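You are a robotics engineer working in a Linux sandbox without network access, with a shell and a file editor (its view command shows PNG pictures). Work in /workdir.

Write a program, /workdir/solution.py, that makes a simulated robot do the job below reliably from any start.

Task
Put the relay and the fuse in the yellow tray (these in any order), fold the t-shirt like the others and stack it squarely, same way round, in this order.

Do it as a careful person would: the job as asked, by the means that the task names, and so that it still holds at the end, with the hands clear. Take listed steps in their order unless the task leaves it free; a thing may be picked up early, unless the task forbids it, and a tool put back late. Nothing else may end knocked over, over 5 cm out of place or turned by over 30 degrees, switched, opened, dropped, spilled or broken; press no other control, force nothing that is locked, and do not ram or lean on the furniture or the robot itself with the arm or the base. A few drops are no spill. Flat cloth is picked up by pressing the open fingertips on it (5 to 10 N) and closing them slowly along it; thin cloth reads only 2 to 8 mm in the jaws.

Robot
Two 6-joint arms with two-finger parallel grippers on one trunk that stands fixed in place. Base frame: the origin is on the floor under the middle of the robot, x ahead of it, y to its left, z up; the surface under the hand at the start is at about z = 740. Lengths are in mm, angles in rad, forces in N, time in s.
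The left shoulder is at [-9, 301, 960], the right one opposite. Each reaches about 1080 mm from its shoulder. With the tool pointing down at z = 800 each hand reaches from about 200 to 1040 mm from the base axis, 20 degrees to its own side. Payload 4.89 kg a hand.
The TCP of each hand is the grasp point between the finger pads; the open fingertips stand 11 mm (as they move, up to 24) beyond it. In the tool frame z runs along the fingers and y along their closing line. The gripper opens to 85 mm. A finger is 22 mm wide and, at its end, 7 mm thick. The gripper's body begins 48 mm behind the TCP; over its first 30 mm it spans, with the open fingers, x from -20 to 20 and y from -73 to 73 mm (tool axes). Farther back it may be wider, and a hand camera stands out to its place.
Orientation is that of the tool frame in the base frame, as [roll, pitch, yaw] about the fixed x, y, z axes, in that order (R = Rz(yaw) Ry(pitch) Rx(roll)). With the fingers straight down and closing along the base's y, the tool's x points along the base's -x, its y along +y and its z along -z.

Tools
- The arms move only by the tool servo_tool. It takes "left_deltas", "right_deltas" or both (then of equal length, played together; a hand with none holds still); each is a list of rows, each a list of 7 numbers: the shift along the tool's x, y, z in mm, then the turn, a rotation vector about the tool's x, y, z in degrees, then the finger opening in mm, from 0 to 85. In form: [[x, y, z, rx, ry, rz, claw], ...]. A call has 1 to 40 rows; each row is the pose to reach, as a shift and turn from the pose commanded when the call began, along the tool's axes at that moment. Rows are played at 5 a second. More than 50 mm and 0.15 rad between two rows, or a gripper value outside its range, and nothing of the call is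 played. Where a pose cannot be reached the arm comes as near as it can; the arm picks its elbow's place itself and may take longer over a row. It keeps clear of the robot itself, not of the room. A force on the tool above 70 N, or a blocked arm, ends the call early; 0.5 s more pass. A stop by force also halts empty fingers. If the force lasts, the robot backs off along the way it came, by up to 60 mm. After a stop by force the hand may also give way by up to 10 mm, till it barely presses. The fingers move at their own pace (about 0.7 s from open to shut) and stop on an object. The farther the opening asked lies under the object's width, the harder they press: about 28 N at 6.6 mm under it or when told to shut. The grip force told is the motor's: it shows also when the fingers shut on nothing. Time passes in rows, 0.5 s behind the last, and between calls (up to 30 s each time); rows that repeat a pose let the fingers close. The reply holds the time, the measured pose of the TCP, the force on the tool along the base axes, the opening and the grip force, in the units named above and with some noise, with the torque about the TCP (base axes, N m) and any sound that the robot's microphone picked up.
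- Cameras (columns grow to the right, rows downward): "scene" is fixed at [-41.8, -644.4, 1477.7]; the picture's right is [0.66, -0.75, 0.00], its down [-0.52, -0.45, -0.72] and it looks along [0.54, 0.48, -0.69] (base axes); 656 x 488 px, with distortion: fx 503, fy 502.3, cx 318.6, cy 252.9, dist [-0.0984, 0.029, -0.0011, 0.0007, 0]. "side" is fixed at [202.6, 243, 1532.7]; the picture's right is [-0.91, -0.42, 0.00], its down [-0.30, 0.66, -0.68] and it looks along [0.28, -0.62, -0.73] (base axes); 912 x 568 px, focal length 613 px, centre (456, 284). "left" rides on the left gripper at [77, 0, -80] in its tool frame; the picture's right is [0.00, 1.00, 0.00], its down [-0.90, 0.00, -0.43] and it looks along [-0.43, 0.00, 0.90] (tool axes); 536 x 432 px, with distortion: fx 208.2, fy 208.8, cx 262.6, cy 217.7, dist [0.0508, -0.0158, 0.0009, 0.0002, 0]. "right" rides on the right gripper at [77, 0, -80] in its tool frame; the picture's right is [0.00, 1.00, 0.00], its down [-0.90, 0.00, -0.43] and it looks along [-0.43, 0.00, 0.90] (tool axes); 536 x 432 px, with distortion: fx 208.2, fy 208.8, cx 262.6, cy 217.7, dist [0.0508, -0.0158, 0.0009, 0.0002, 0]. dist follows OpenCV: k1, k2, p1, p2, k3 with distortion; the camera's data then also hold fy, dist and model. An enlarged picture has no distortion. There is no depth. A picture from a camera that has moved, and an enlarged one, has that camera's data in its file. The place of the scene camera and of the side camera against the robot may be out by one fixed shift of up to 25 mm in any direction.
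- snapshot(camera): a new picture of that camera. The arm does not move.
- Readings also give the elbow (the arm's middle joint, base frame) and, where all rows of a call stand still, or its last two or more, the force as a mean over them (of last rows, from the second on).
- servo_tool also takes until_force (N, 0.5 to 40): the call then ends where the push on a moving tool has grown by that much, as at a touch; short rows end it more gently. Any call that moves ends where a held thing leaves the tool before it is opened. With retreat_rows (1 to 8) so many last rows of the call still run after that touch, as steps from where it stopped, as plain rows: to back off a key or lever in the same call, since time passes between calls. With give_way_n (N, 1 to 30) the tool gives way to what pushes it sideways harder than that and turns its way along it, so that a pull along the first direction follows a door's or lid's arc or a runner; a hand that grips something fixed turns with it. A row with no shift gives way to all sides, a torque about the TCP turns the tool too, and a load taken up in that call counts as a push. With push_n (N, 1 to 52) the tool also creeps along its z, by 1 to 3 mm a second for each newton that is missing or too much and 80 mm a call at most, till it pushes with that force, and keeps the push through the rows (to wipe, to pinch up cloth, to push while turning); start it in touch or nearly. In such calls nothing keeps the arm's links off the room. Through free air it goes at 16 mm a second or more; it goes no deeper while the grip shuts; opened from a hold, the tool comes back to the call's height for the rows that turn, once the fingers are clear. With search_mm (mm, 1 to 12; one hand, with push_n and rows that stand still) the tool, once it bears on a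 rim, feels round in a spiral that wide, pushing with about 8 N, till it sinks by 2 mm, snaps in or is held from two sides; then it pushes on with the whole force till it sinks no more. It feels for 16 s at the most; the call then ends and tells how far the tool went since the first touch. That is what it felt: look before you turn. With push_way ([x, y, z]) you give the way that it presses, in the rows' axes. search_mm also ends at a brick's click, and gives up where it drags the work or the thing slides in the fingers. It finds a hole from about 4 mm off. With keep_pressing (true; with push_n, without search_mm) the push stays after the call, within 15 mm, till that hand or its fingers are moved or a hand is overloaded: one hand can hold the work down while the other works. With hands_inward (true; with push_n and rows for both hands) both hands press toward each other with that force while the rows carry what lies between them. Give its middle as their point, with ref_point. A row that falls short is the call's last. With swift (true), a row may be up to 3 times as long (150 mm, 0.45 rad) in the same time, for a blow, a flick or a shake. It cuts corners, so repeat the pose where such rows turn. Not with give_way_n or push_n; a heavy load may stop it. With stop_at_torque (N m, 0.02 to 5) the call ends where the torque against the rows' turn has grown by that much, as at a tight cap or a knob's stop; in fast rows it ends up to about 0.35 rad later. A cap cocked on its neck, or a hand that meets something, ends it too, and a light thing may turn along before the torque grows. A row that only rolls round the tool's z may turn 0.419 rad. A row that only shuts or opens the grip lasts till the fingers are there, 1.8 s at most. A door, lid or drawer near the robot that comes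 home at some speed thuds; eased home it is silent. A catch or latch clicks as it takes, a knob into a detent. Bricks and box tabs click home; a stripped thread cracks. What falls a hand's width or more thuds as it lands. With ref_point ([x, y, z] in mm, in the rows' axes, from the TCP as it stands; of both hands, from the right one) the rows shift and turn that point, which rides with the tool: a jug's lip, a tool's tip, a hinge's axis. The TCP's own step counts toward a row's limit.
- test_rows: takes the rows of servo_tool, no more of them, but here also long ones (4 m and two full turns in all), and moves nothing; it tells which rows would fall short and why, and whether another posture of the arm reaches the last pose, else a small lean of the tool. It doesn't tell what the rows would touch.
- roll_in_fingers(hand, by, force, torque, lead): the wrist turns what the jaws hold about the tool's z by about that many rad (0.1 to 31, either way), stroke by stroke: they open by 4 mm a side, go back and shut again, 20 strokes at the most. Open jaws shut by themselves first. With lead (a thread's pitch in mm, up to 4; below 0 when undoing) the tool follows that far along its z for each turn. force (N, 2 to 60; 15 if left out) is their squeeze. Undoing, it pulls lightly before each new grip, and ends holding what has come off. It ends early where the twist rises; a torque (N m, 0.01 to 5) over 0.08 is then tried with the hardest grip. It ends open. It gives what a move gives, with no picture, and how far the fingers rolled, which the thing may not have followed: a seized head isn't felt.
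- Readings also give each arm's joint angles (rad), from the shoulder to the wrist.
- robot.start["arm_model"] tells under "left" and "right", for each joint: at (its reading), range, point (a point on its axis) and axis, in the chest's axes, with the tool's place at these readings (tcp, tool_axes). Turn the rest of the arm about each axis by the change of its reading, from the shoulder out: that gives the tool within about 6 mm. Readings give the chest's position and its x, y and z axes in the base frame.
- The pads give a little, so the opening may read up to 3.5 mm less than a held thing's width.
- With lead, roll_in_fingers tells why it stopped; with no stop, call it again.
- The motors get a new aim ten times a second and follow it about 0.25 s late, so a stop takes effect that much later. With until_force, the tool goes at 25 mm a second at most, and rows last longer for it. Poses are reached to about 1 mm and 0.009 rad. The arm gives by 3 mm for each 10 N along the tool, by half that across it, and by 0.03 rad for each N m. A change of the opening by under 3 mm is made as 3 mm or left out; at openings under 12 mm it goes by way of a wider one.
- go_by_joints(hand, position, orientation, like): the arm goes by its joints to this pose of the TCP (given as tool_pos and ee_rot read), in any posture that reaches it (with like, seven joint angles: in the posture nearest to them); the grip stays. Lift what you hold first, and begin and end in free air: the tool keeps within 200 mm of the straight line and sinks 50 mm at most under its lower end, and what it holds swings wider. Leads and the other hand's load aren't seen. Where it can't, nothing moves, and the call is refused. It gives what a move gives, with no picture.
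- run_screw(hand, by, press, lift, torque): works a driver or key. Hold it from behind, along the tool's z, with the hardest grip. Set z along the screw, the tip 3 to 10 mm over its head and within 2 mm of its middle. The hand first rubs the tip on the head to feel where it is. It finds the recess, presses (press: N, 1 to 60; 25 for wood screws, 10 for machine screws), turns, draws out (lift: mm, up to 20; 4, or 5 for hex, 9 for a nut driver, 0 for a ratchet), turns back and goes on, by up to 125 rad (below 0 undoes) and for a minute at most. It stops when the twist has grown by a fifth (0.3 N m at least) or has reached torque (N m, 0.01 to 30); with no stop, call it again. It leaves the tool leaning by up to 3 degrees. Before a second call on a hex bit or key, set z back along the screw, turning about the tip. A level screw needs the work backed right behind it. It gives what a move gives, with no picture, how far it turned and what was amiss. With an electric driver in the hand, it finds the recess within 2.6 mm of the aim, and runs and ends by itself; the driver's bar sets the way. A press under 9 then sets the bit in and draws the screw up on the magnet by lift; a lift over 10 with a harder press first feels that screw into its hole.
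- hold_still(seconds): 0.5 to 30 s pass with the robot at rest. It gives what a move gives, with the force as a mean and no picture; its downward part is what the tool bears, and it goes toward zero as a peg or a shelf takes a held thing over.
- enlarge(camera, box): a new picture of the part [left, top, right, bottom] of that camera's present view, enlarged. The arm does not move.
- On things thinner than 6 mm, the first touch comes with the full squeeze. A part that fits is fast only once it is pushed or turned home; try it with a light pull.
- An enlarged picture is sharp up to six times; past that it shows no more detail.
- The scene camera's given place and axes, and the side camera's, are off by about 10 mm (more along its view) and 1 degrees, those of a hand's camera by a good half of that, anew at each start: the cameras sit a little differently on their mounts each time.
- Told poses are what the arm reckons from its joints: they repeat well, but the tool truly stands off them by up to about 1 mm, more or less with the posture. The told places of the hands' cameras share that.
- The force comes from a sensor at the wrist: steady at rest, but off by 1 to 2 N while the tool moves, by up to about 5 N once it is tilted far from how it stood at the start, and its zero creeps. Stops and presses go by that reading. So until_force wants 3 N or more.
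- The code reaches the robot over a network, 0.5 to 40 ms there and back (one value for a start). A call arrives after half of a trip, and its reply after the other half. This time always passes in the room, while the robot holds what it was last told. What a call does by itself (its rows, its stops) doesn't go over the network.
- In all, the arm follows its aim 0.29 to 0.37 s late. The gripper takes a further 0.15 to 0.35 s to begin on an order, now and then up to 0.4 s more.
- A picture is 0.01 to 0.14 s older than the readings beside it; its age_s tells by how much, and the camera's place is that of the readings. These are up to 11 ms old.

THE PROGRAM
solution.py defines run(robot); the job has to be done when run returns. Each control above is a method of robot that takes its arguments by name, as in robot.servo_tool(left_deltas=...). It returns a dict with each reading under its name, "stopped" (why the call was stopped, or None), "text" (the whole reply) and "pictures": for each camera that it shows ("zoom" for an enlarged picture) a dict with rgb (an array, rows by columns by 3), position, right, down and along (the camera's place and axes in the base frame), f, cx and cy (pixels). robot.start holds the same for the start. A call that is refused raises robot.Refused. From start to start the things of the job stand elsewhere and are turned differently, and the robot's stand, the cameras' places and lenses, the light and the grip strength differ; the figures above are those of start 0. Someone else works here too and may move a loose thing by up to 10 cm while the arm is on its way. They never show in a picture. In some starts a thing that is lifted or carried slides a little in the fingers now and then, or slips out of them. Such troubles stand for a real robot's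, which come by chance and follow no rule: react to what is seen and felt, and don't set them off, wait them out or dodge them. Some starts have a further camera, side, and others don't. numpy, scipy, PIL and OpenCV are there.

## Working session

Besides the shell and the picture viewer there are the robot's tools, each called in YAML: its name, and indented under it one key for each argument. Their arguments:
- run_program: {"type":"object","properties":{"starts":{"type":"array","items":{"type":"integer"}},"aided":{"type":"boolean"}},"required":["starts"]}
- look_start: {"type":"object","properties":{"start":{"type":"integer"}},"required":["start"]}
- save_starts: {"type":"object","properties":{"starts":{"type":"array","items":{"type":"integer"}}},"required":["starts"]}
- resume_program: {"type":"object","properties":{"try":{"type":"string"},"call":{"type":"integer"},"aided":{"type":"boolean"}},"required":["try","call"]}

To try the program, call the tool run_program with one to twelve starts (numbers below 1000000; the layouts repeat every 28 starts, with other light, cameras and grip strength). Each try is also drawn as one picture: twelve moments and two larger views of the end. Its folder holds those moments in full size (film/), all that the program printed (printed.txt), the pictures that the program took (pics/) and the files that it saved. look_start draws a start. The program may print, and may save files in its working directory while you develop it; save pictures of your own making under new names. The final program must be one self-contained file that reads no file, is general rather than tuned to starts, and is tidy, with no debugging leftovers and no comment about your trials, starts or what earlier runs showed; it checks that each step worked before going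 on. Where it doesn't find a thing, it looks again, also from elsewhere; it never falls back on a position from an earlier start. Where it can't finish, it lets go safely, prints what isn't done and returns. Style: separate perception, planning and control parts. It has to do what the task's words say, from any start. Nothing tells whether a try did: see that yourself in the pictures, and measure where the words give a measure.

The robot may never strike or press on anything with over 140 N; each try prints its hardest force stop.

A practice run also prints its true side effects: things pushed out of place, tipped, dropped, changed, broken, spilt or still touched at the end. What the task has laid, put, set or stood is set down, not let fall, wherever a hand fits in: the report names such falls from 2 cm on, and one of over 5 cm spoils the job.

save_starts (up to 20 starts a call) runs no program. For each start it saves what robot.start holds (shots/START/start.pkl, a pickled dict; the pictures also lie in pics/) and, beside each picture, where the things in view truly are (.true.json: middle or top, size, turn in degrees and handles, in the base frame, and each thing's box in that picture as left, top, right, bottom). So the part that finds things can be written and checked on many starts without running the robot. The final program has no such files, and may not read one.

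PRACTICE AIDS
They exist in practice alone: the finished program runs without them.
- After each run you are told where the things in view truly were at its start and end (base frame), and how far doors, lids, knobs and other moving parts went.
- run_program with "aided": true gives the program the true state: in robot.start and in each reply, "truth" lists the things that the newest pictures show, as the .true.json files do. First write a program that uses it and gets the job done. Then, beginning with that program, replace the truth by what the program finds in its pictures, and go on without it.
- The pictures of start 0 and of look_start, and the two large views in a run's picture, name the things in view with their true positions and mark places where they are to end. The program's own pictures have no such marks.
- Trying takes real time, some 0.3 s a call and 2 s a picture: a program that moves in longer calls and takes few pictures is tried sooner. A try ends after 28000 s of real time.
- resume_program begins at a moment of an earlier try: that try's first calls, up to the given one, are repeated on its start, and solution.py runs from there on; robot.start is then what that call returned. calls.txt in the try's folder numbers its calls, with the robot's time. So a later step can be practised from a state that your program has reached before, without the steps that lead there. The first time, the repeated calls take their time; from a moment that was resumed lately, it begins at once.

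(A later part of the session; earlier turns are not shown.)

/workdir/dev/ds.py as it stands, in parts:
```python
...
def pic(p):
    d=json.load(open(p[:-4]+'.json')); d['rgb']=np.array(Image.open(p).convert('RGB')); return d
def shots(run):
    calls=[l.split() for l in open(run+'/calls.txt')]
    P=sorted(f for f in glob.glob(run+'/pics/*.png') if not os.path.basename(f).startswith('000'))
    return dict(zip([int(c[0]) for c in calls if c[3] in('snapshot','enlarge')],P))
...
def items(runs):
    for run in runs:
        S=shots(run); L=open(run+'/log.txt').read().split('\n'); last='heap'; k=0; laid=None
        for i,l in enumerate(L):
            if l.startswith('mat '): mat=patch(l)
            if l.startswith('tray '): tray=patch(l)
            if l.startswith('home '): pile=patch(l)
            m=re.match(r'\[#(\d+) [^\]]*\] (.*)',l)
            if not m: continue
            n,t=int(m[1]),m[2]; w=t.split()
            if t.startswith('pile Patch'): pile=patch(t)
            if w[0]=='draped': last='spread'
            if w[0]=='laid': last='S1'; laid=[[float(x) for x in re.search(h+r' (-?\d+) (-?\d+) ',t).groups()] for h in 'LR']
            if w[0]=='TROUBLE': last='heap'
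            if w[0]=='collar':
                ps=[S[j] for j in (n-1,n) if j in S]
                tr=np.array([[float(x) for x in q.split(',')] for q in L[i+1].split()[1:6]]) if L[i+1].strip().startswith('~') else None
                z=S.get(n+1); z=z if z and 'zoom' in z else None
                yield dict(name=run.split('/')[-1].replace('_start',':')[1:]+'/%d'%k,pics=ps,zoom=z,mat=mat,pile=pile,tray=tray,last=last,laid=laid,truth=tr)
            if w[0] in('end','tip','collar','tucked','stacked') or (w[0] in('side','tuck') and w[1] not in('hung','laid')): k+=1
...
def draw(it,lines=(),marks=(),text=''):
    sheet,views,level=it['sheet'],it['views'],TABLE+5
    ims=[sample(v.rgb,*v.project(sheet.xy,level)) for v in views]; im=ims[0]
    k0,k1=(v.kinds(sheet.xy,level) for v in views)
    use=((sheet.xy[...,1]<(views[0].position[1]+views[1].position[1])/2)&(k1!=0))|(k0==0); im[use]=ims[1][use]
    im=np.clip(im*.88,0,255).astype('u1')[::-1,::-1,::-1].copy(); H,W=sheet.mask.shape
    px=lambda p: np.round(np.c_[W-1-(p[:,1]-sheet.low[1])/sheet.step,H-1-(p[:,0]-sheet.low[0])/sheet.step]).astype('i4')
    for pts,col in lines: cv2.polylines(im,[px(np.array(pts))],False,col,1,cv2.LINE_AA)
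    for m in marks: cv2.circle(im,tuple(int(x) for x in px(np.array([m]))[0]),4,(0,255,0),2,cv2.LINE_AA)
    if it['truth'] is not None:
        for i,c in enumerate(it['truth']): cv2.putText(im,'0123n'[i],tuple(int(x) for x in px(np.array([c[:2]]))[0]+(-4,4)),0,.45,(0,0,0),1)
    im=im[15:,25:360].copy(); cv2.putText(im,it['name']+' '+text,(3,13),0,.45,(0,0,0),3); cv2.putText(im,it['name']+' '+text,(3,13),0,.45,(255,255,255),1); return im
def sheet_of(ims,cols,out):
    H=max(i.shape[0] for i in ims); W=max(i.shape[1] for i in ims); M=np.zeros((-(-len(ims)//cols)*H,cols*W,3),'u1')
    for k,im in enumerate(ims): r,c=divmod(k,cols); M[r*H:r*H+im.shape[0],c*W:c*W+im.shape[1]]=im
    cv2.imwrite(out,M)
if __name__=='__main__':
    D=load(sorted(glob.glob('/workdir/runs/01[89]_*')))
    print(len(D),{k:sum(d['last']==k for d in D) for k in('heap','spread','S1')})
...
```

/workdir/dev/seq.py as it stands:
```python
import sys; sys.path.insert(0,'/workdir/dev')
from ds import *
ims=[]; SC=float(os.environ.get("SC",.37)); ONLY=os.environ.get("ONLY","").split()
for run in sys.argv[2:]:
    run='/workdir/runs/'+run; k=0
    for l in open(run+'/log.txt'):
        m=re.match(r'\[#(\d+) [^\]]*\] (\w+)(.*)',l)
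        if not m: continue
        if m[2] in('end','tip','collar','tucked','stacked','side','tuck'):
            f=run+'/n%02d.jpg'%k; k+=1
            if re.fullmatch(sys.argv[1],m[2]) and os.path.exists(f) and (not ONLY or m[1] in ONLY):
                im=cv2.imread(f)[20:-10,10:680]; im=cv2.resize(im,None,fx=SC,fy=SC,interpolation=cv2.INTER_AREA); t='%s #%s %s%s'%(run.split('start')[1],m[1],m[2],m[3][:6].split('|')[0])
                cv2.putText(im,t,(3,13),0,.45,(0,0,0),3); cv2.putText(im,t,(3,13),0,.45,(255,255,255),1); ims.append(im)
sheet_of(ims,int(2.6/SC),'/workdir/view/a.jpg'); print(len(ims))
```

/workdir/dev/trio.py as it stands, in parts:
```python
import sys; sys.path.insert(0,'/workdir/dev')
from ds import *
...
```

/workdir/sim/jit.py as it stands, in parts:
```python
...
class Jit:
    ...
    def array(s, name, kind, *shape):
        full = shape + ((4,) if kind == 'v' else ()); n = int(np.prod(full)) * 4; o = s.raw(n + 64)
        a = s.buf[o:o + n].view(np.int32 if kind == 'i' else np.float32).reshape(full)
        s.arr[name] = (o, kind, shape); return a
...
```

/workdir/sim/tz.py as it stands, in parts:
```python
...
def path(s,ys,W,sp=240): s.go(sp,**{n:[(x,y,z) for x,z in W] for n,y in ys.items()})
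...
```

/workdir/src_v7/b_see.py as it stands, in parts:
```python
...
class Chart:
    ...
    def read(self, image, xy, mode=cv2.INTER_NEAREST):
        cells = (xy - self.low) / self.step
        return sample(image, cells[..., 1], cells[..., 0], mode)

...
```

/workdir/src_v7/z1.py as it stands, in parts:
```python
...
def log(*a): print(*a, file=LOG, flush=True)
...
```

```bash
cd /workdir; SC=.3 python3 dev/seq.py 'collar' 021_start100 021_start101 021_start102 021_start103; python3 -c "
import cv2; print(cv2.imread('/workdir/view/a.jpg').shape)"
```

```text
87
(1562, 1608, 3)
```

View /workdir/view/a.jpg

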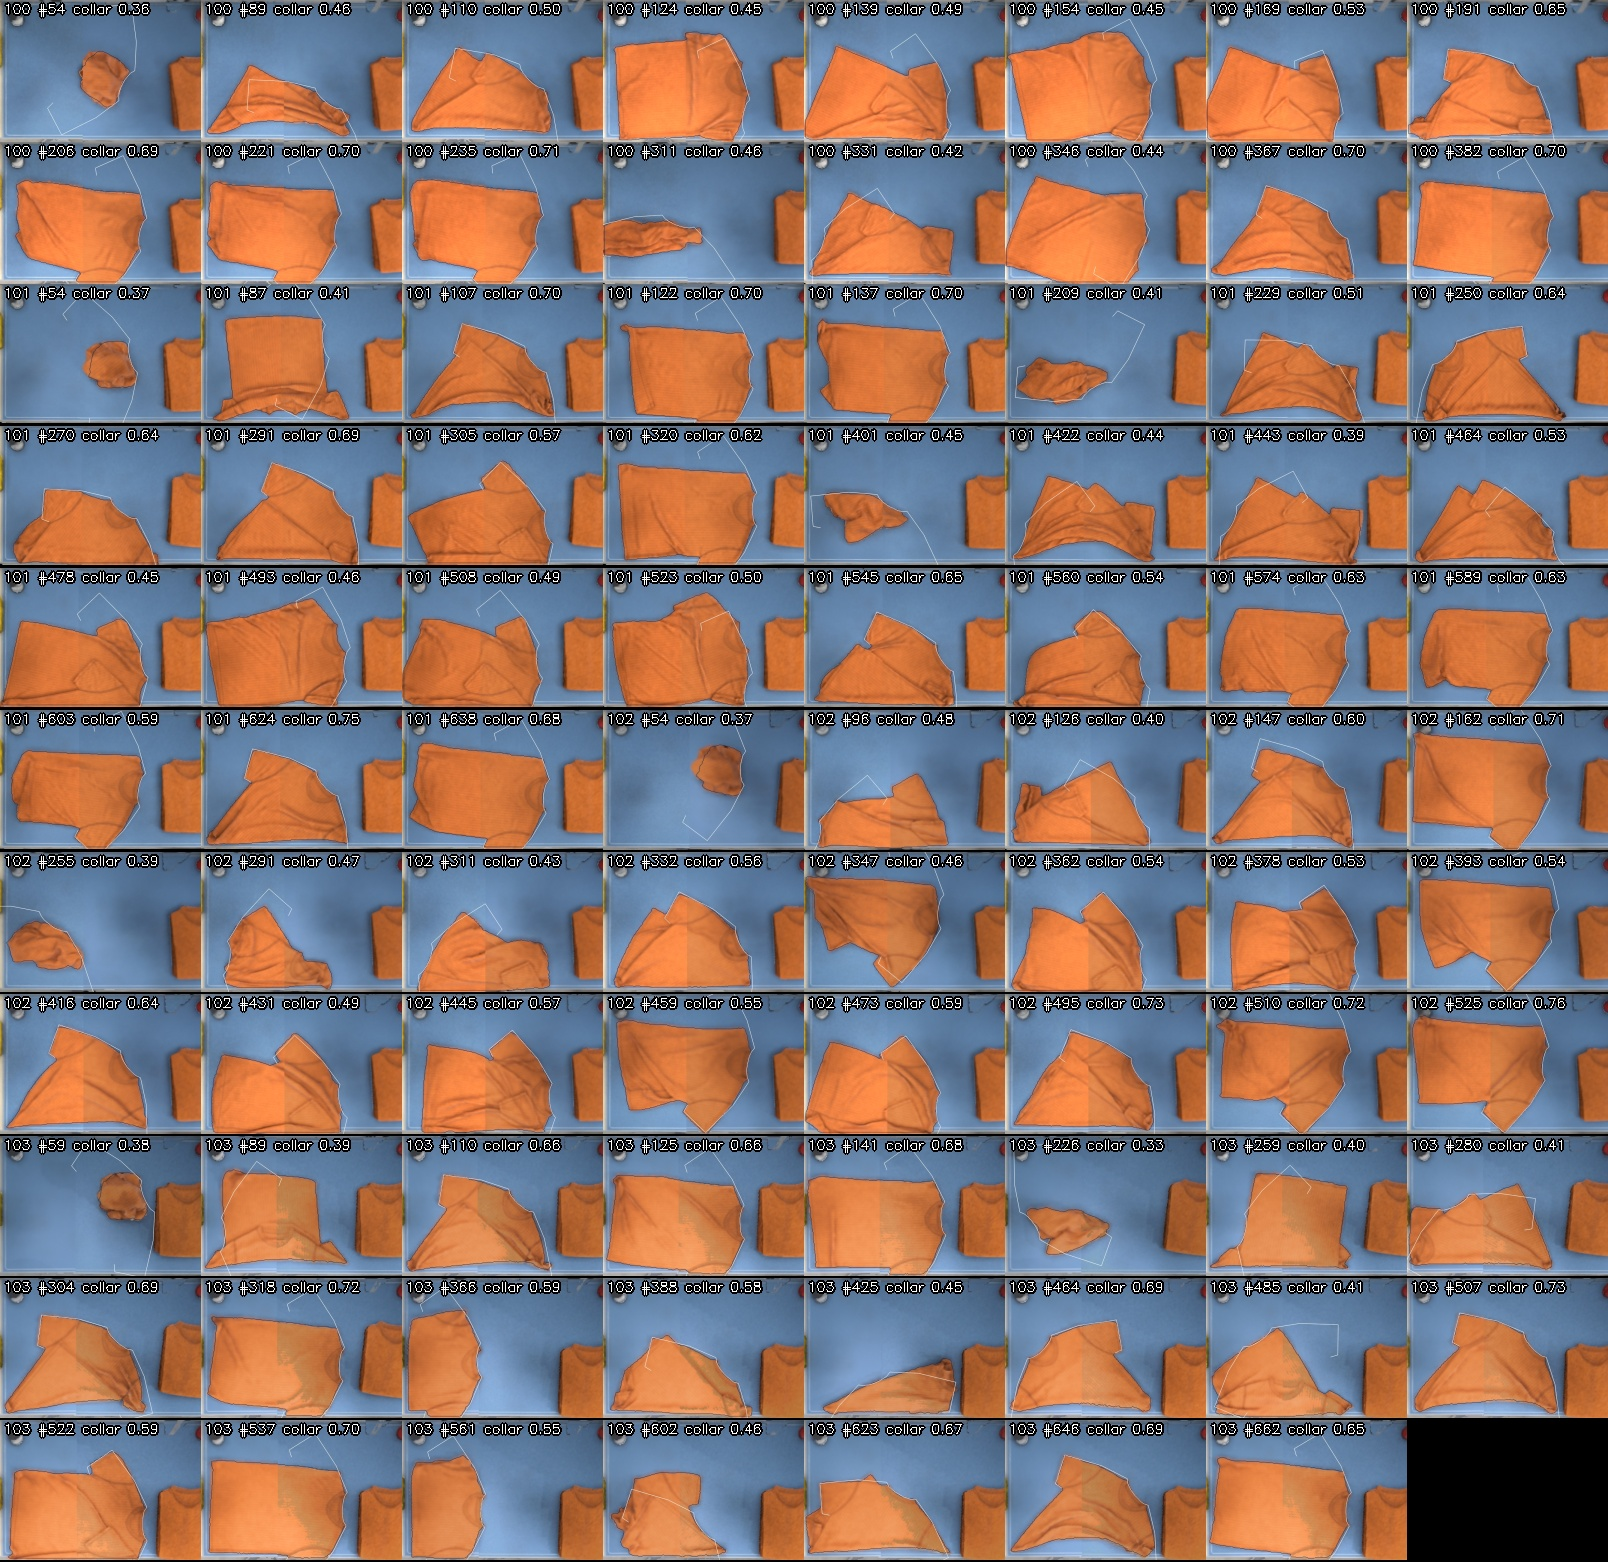

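```bash
cd /workdir; SC=.3 python3 dev/seq.py 'collar' 021_start104 021_start105 021_start106 021_start107; cp view/a.jpg view/b.jpg; SC=.3 python3 dev/seq.py 'collar' 021_start108 021_start109 021_start110 021_start111
```

```text
73
102
```

View /workdir/view/b.jpg

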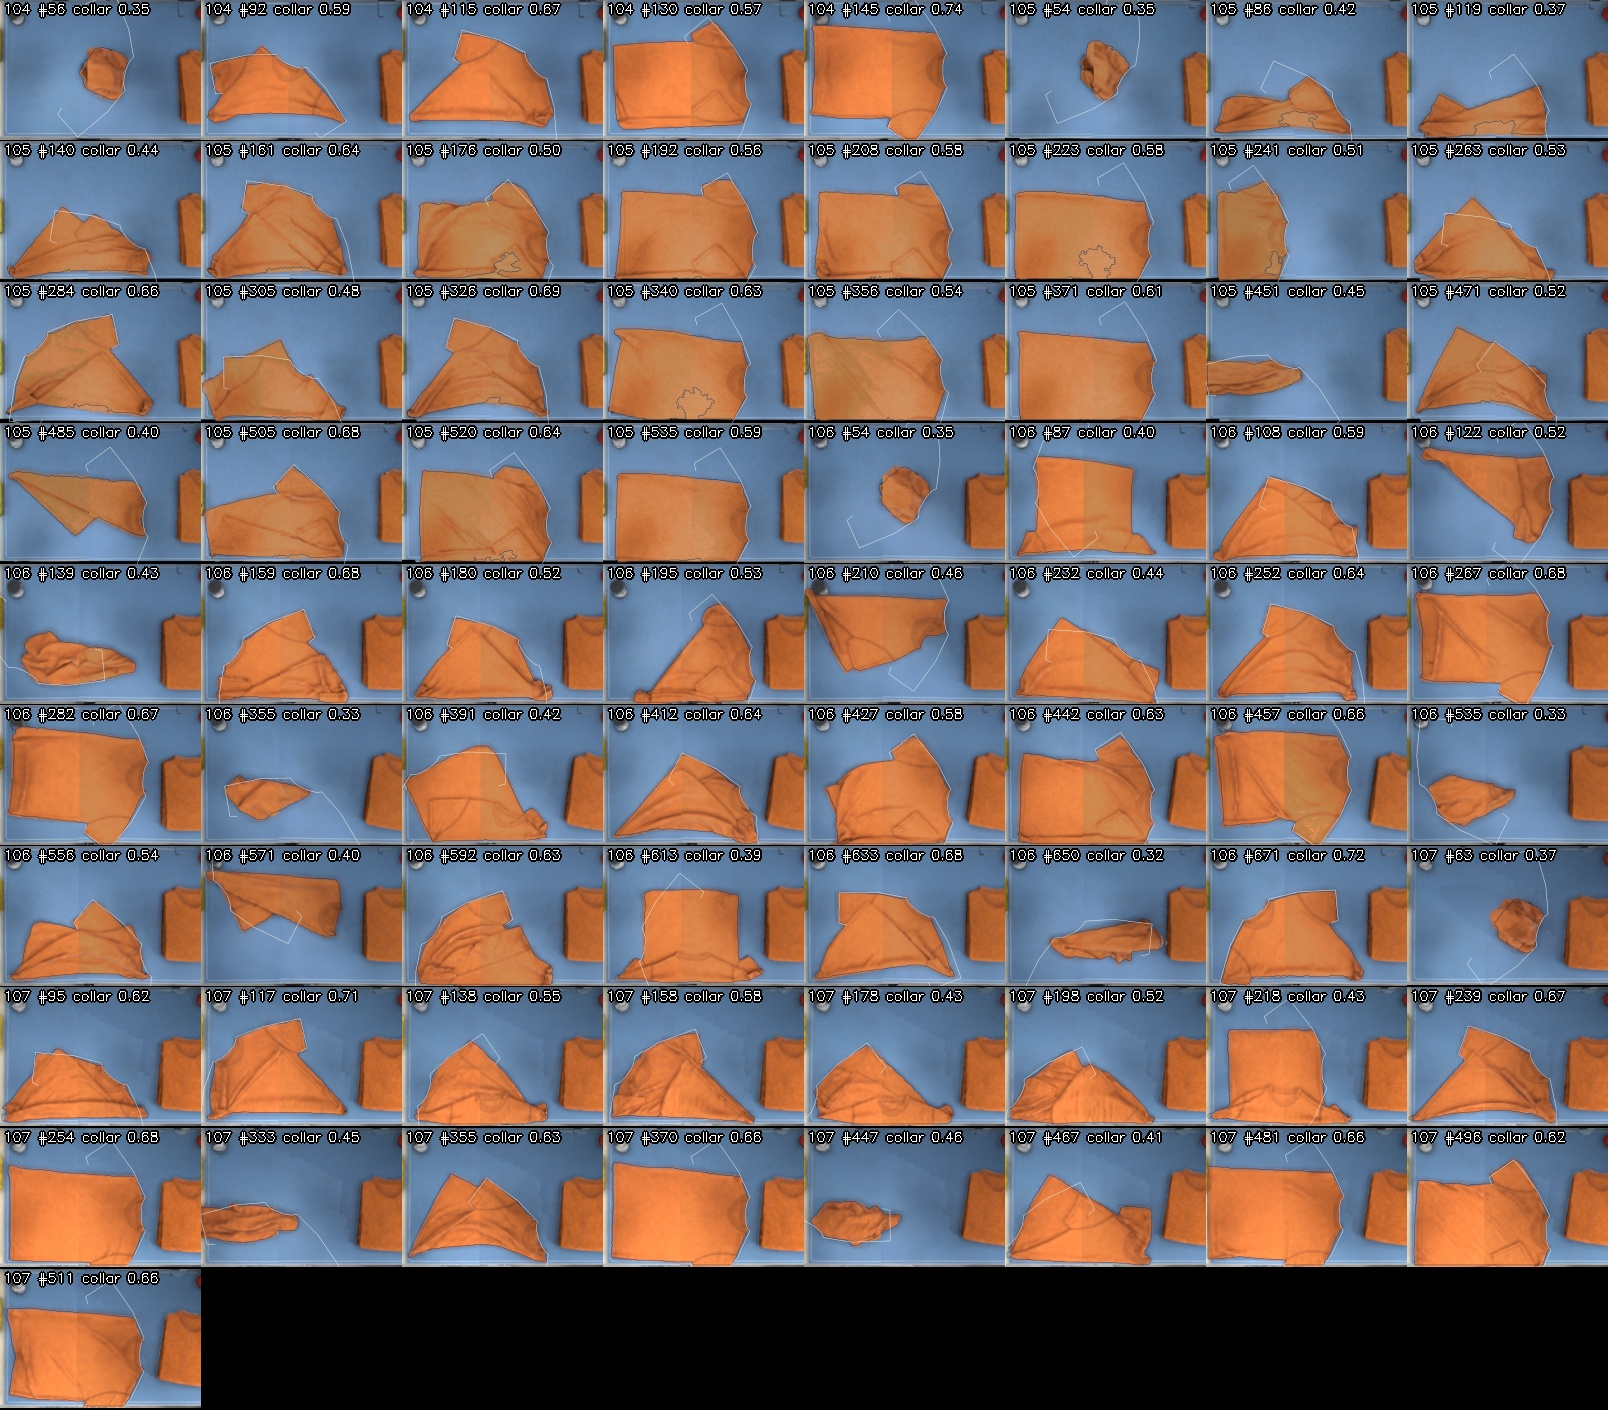

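View /workdir/view/a.jpg

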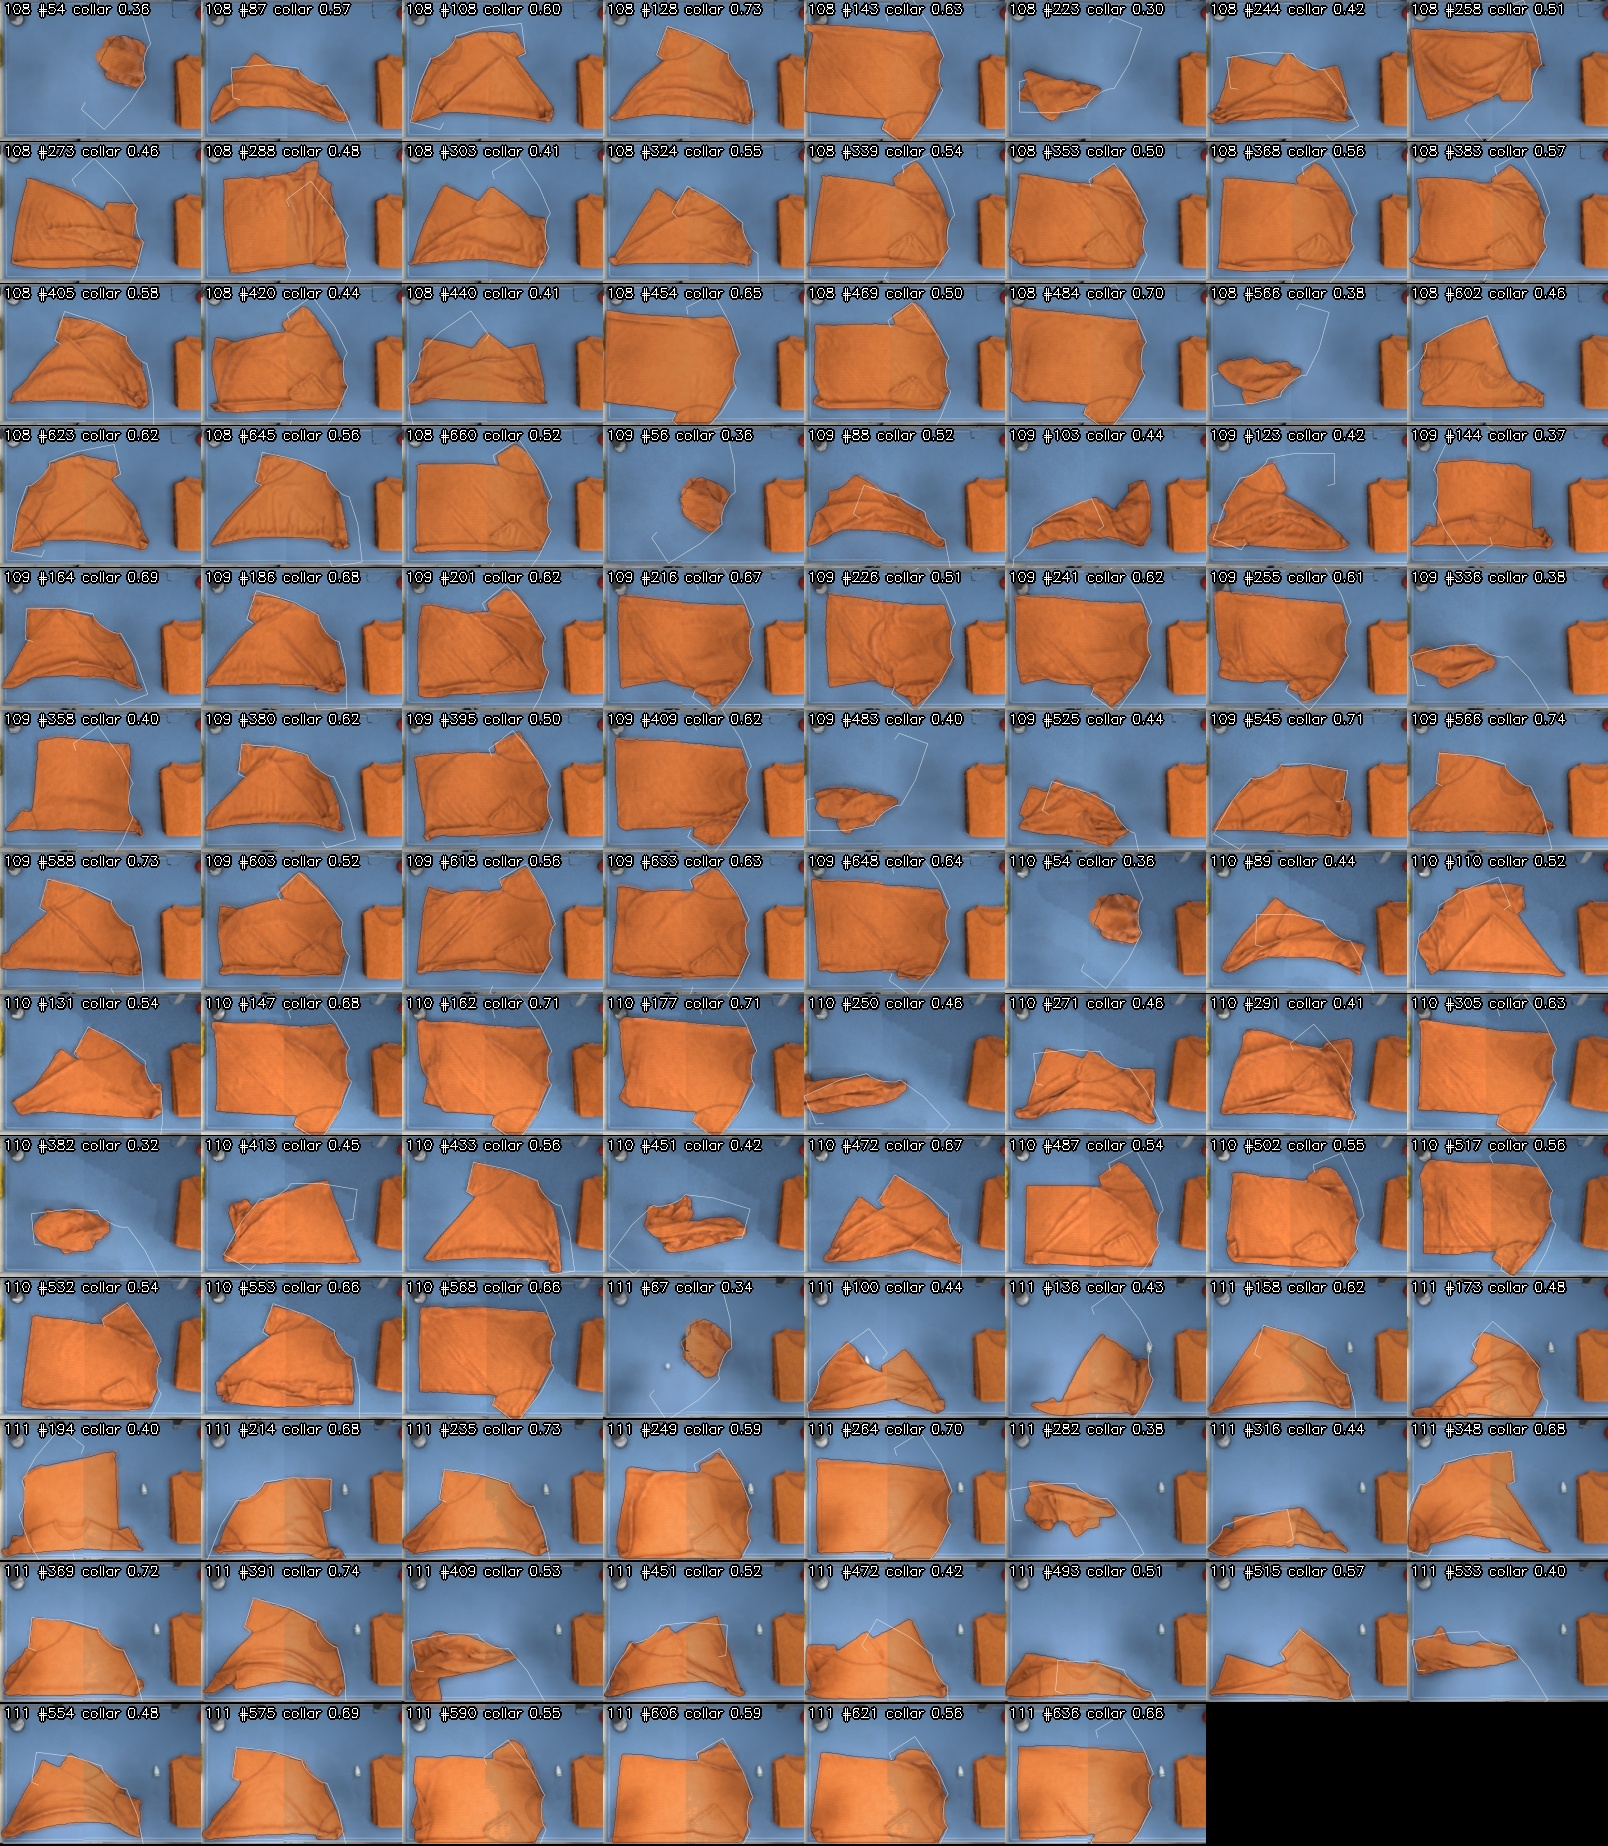

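```bash
cd /workdir; cat > dev/hangs.py <<'EOF'
import sys; sys.path.insert(0,'/workdir/dev')
from ds import *
ims=[]; what=sys.argv[1]; cam=sys.argv[2]; R=int(os.environ.get('R',130))
for run in sys.argv[3:]:
    run='/workdir/runs/'+run; S=shots(run); L=open(run+'/log.txt').read().split('\n'); ph=None
    for i,l in enumerate(L):
        m=re.match(r'\[#(\d+) [^\]]*\] (.*)',l)
        if not m: continue
        n,t=int(m[1]),m[2]; w=t.split()
        if w[0] in('stack','tuck','slope'): ph=w[0]
        if w[0] in ('hung2',) and ph==what:
            ps=[S[j] for j in (n-1,n) if j in S and cam in S[j]]
            if not ps: continue
            d=pic(ps[0]); hs=np.array([[float(x) for x in q] for q in re.findall(r'[LR] (-?\d+) (-?\d+) (\d+)',t)]); c=hs.mean(0)-(0,0,210)
            q=c-d['position']; z=q@d['along']; u=d['cx']+d['f']*(q@d['right'])/z; v=d['cy']+d['f']*(q@d['down'])/z
            r=int(330*d['f']/z); im=cv2.copyMakeBorder(d['rgb'][...,::-1],600,600,600,600,0)[int(v)+600-r:int(v)+600+r,int(u)+600-r:int(u)+600+r]
            im=cv2.resize(im,(2*R,2*R),interpolation=cv2.INTER_AREA); nx=[re.match(r'\[#(\d+)',x)[1] for x in L[i:] if re.match(r'\[#.*\] (stacked|tucked|collar|TROUBLE)',x)][:1]
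            cv2.putText(im,'%s #%s'%(run.split('start')[1],nx),(3,14),0,.5,(255,255,255),2); ims.append(im)
sheet_of(ims,int(840/R),'/workdir/view/a.jpg'); print(len(ims))
EOF
python3 dev/hangs.py stack scene 021_start1{00,01,02,03,04,05,06,07,08,09,10,11} 020_start{20,7,0,4}
```

```text
30
```

View /workdir/view/a.jpg

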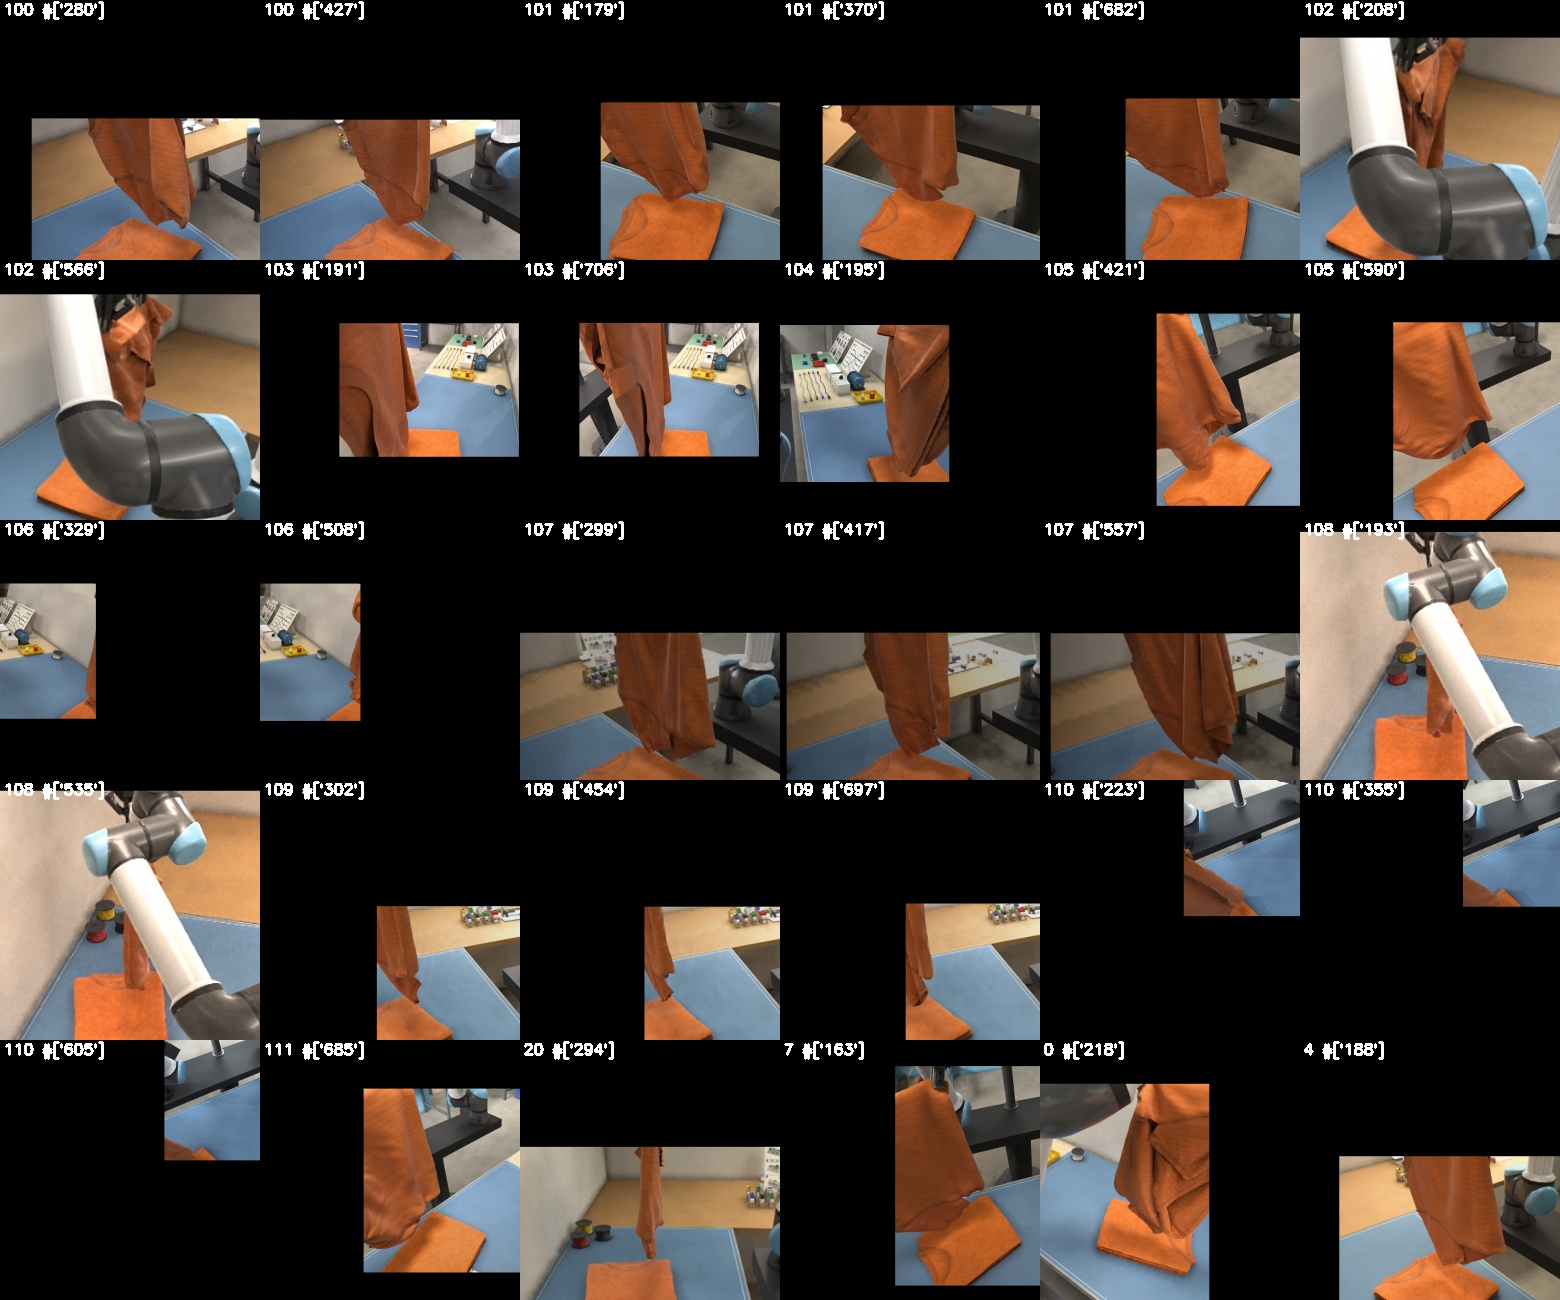

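```bash
cd /workdir; python3 dev/hangs.py stack side 021_start1{00,01,02,03,04,05,06,07,08,09,10,11} 020_start{20,7,0,4}; cp view/a.jpg view/b.jpg; R=105 python3 dev/hangs.py tuck scene 021_start1{00,01,02,03,04,05,06,07,08,09,10,11} 020_start{20,7,0,4}
```

```text
30
34
```

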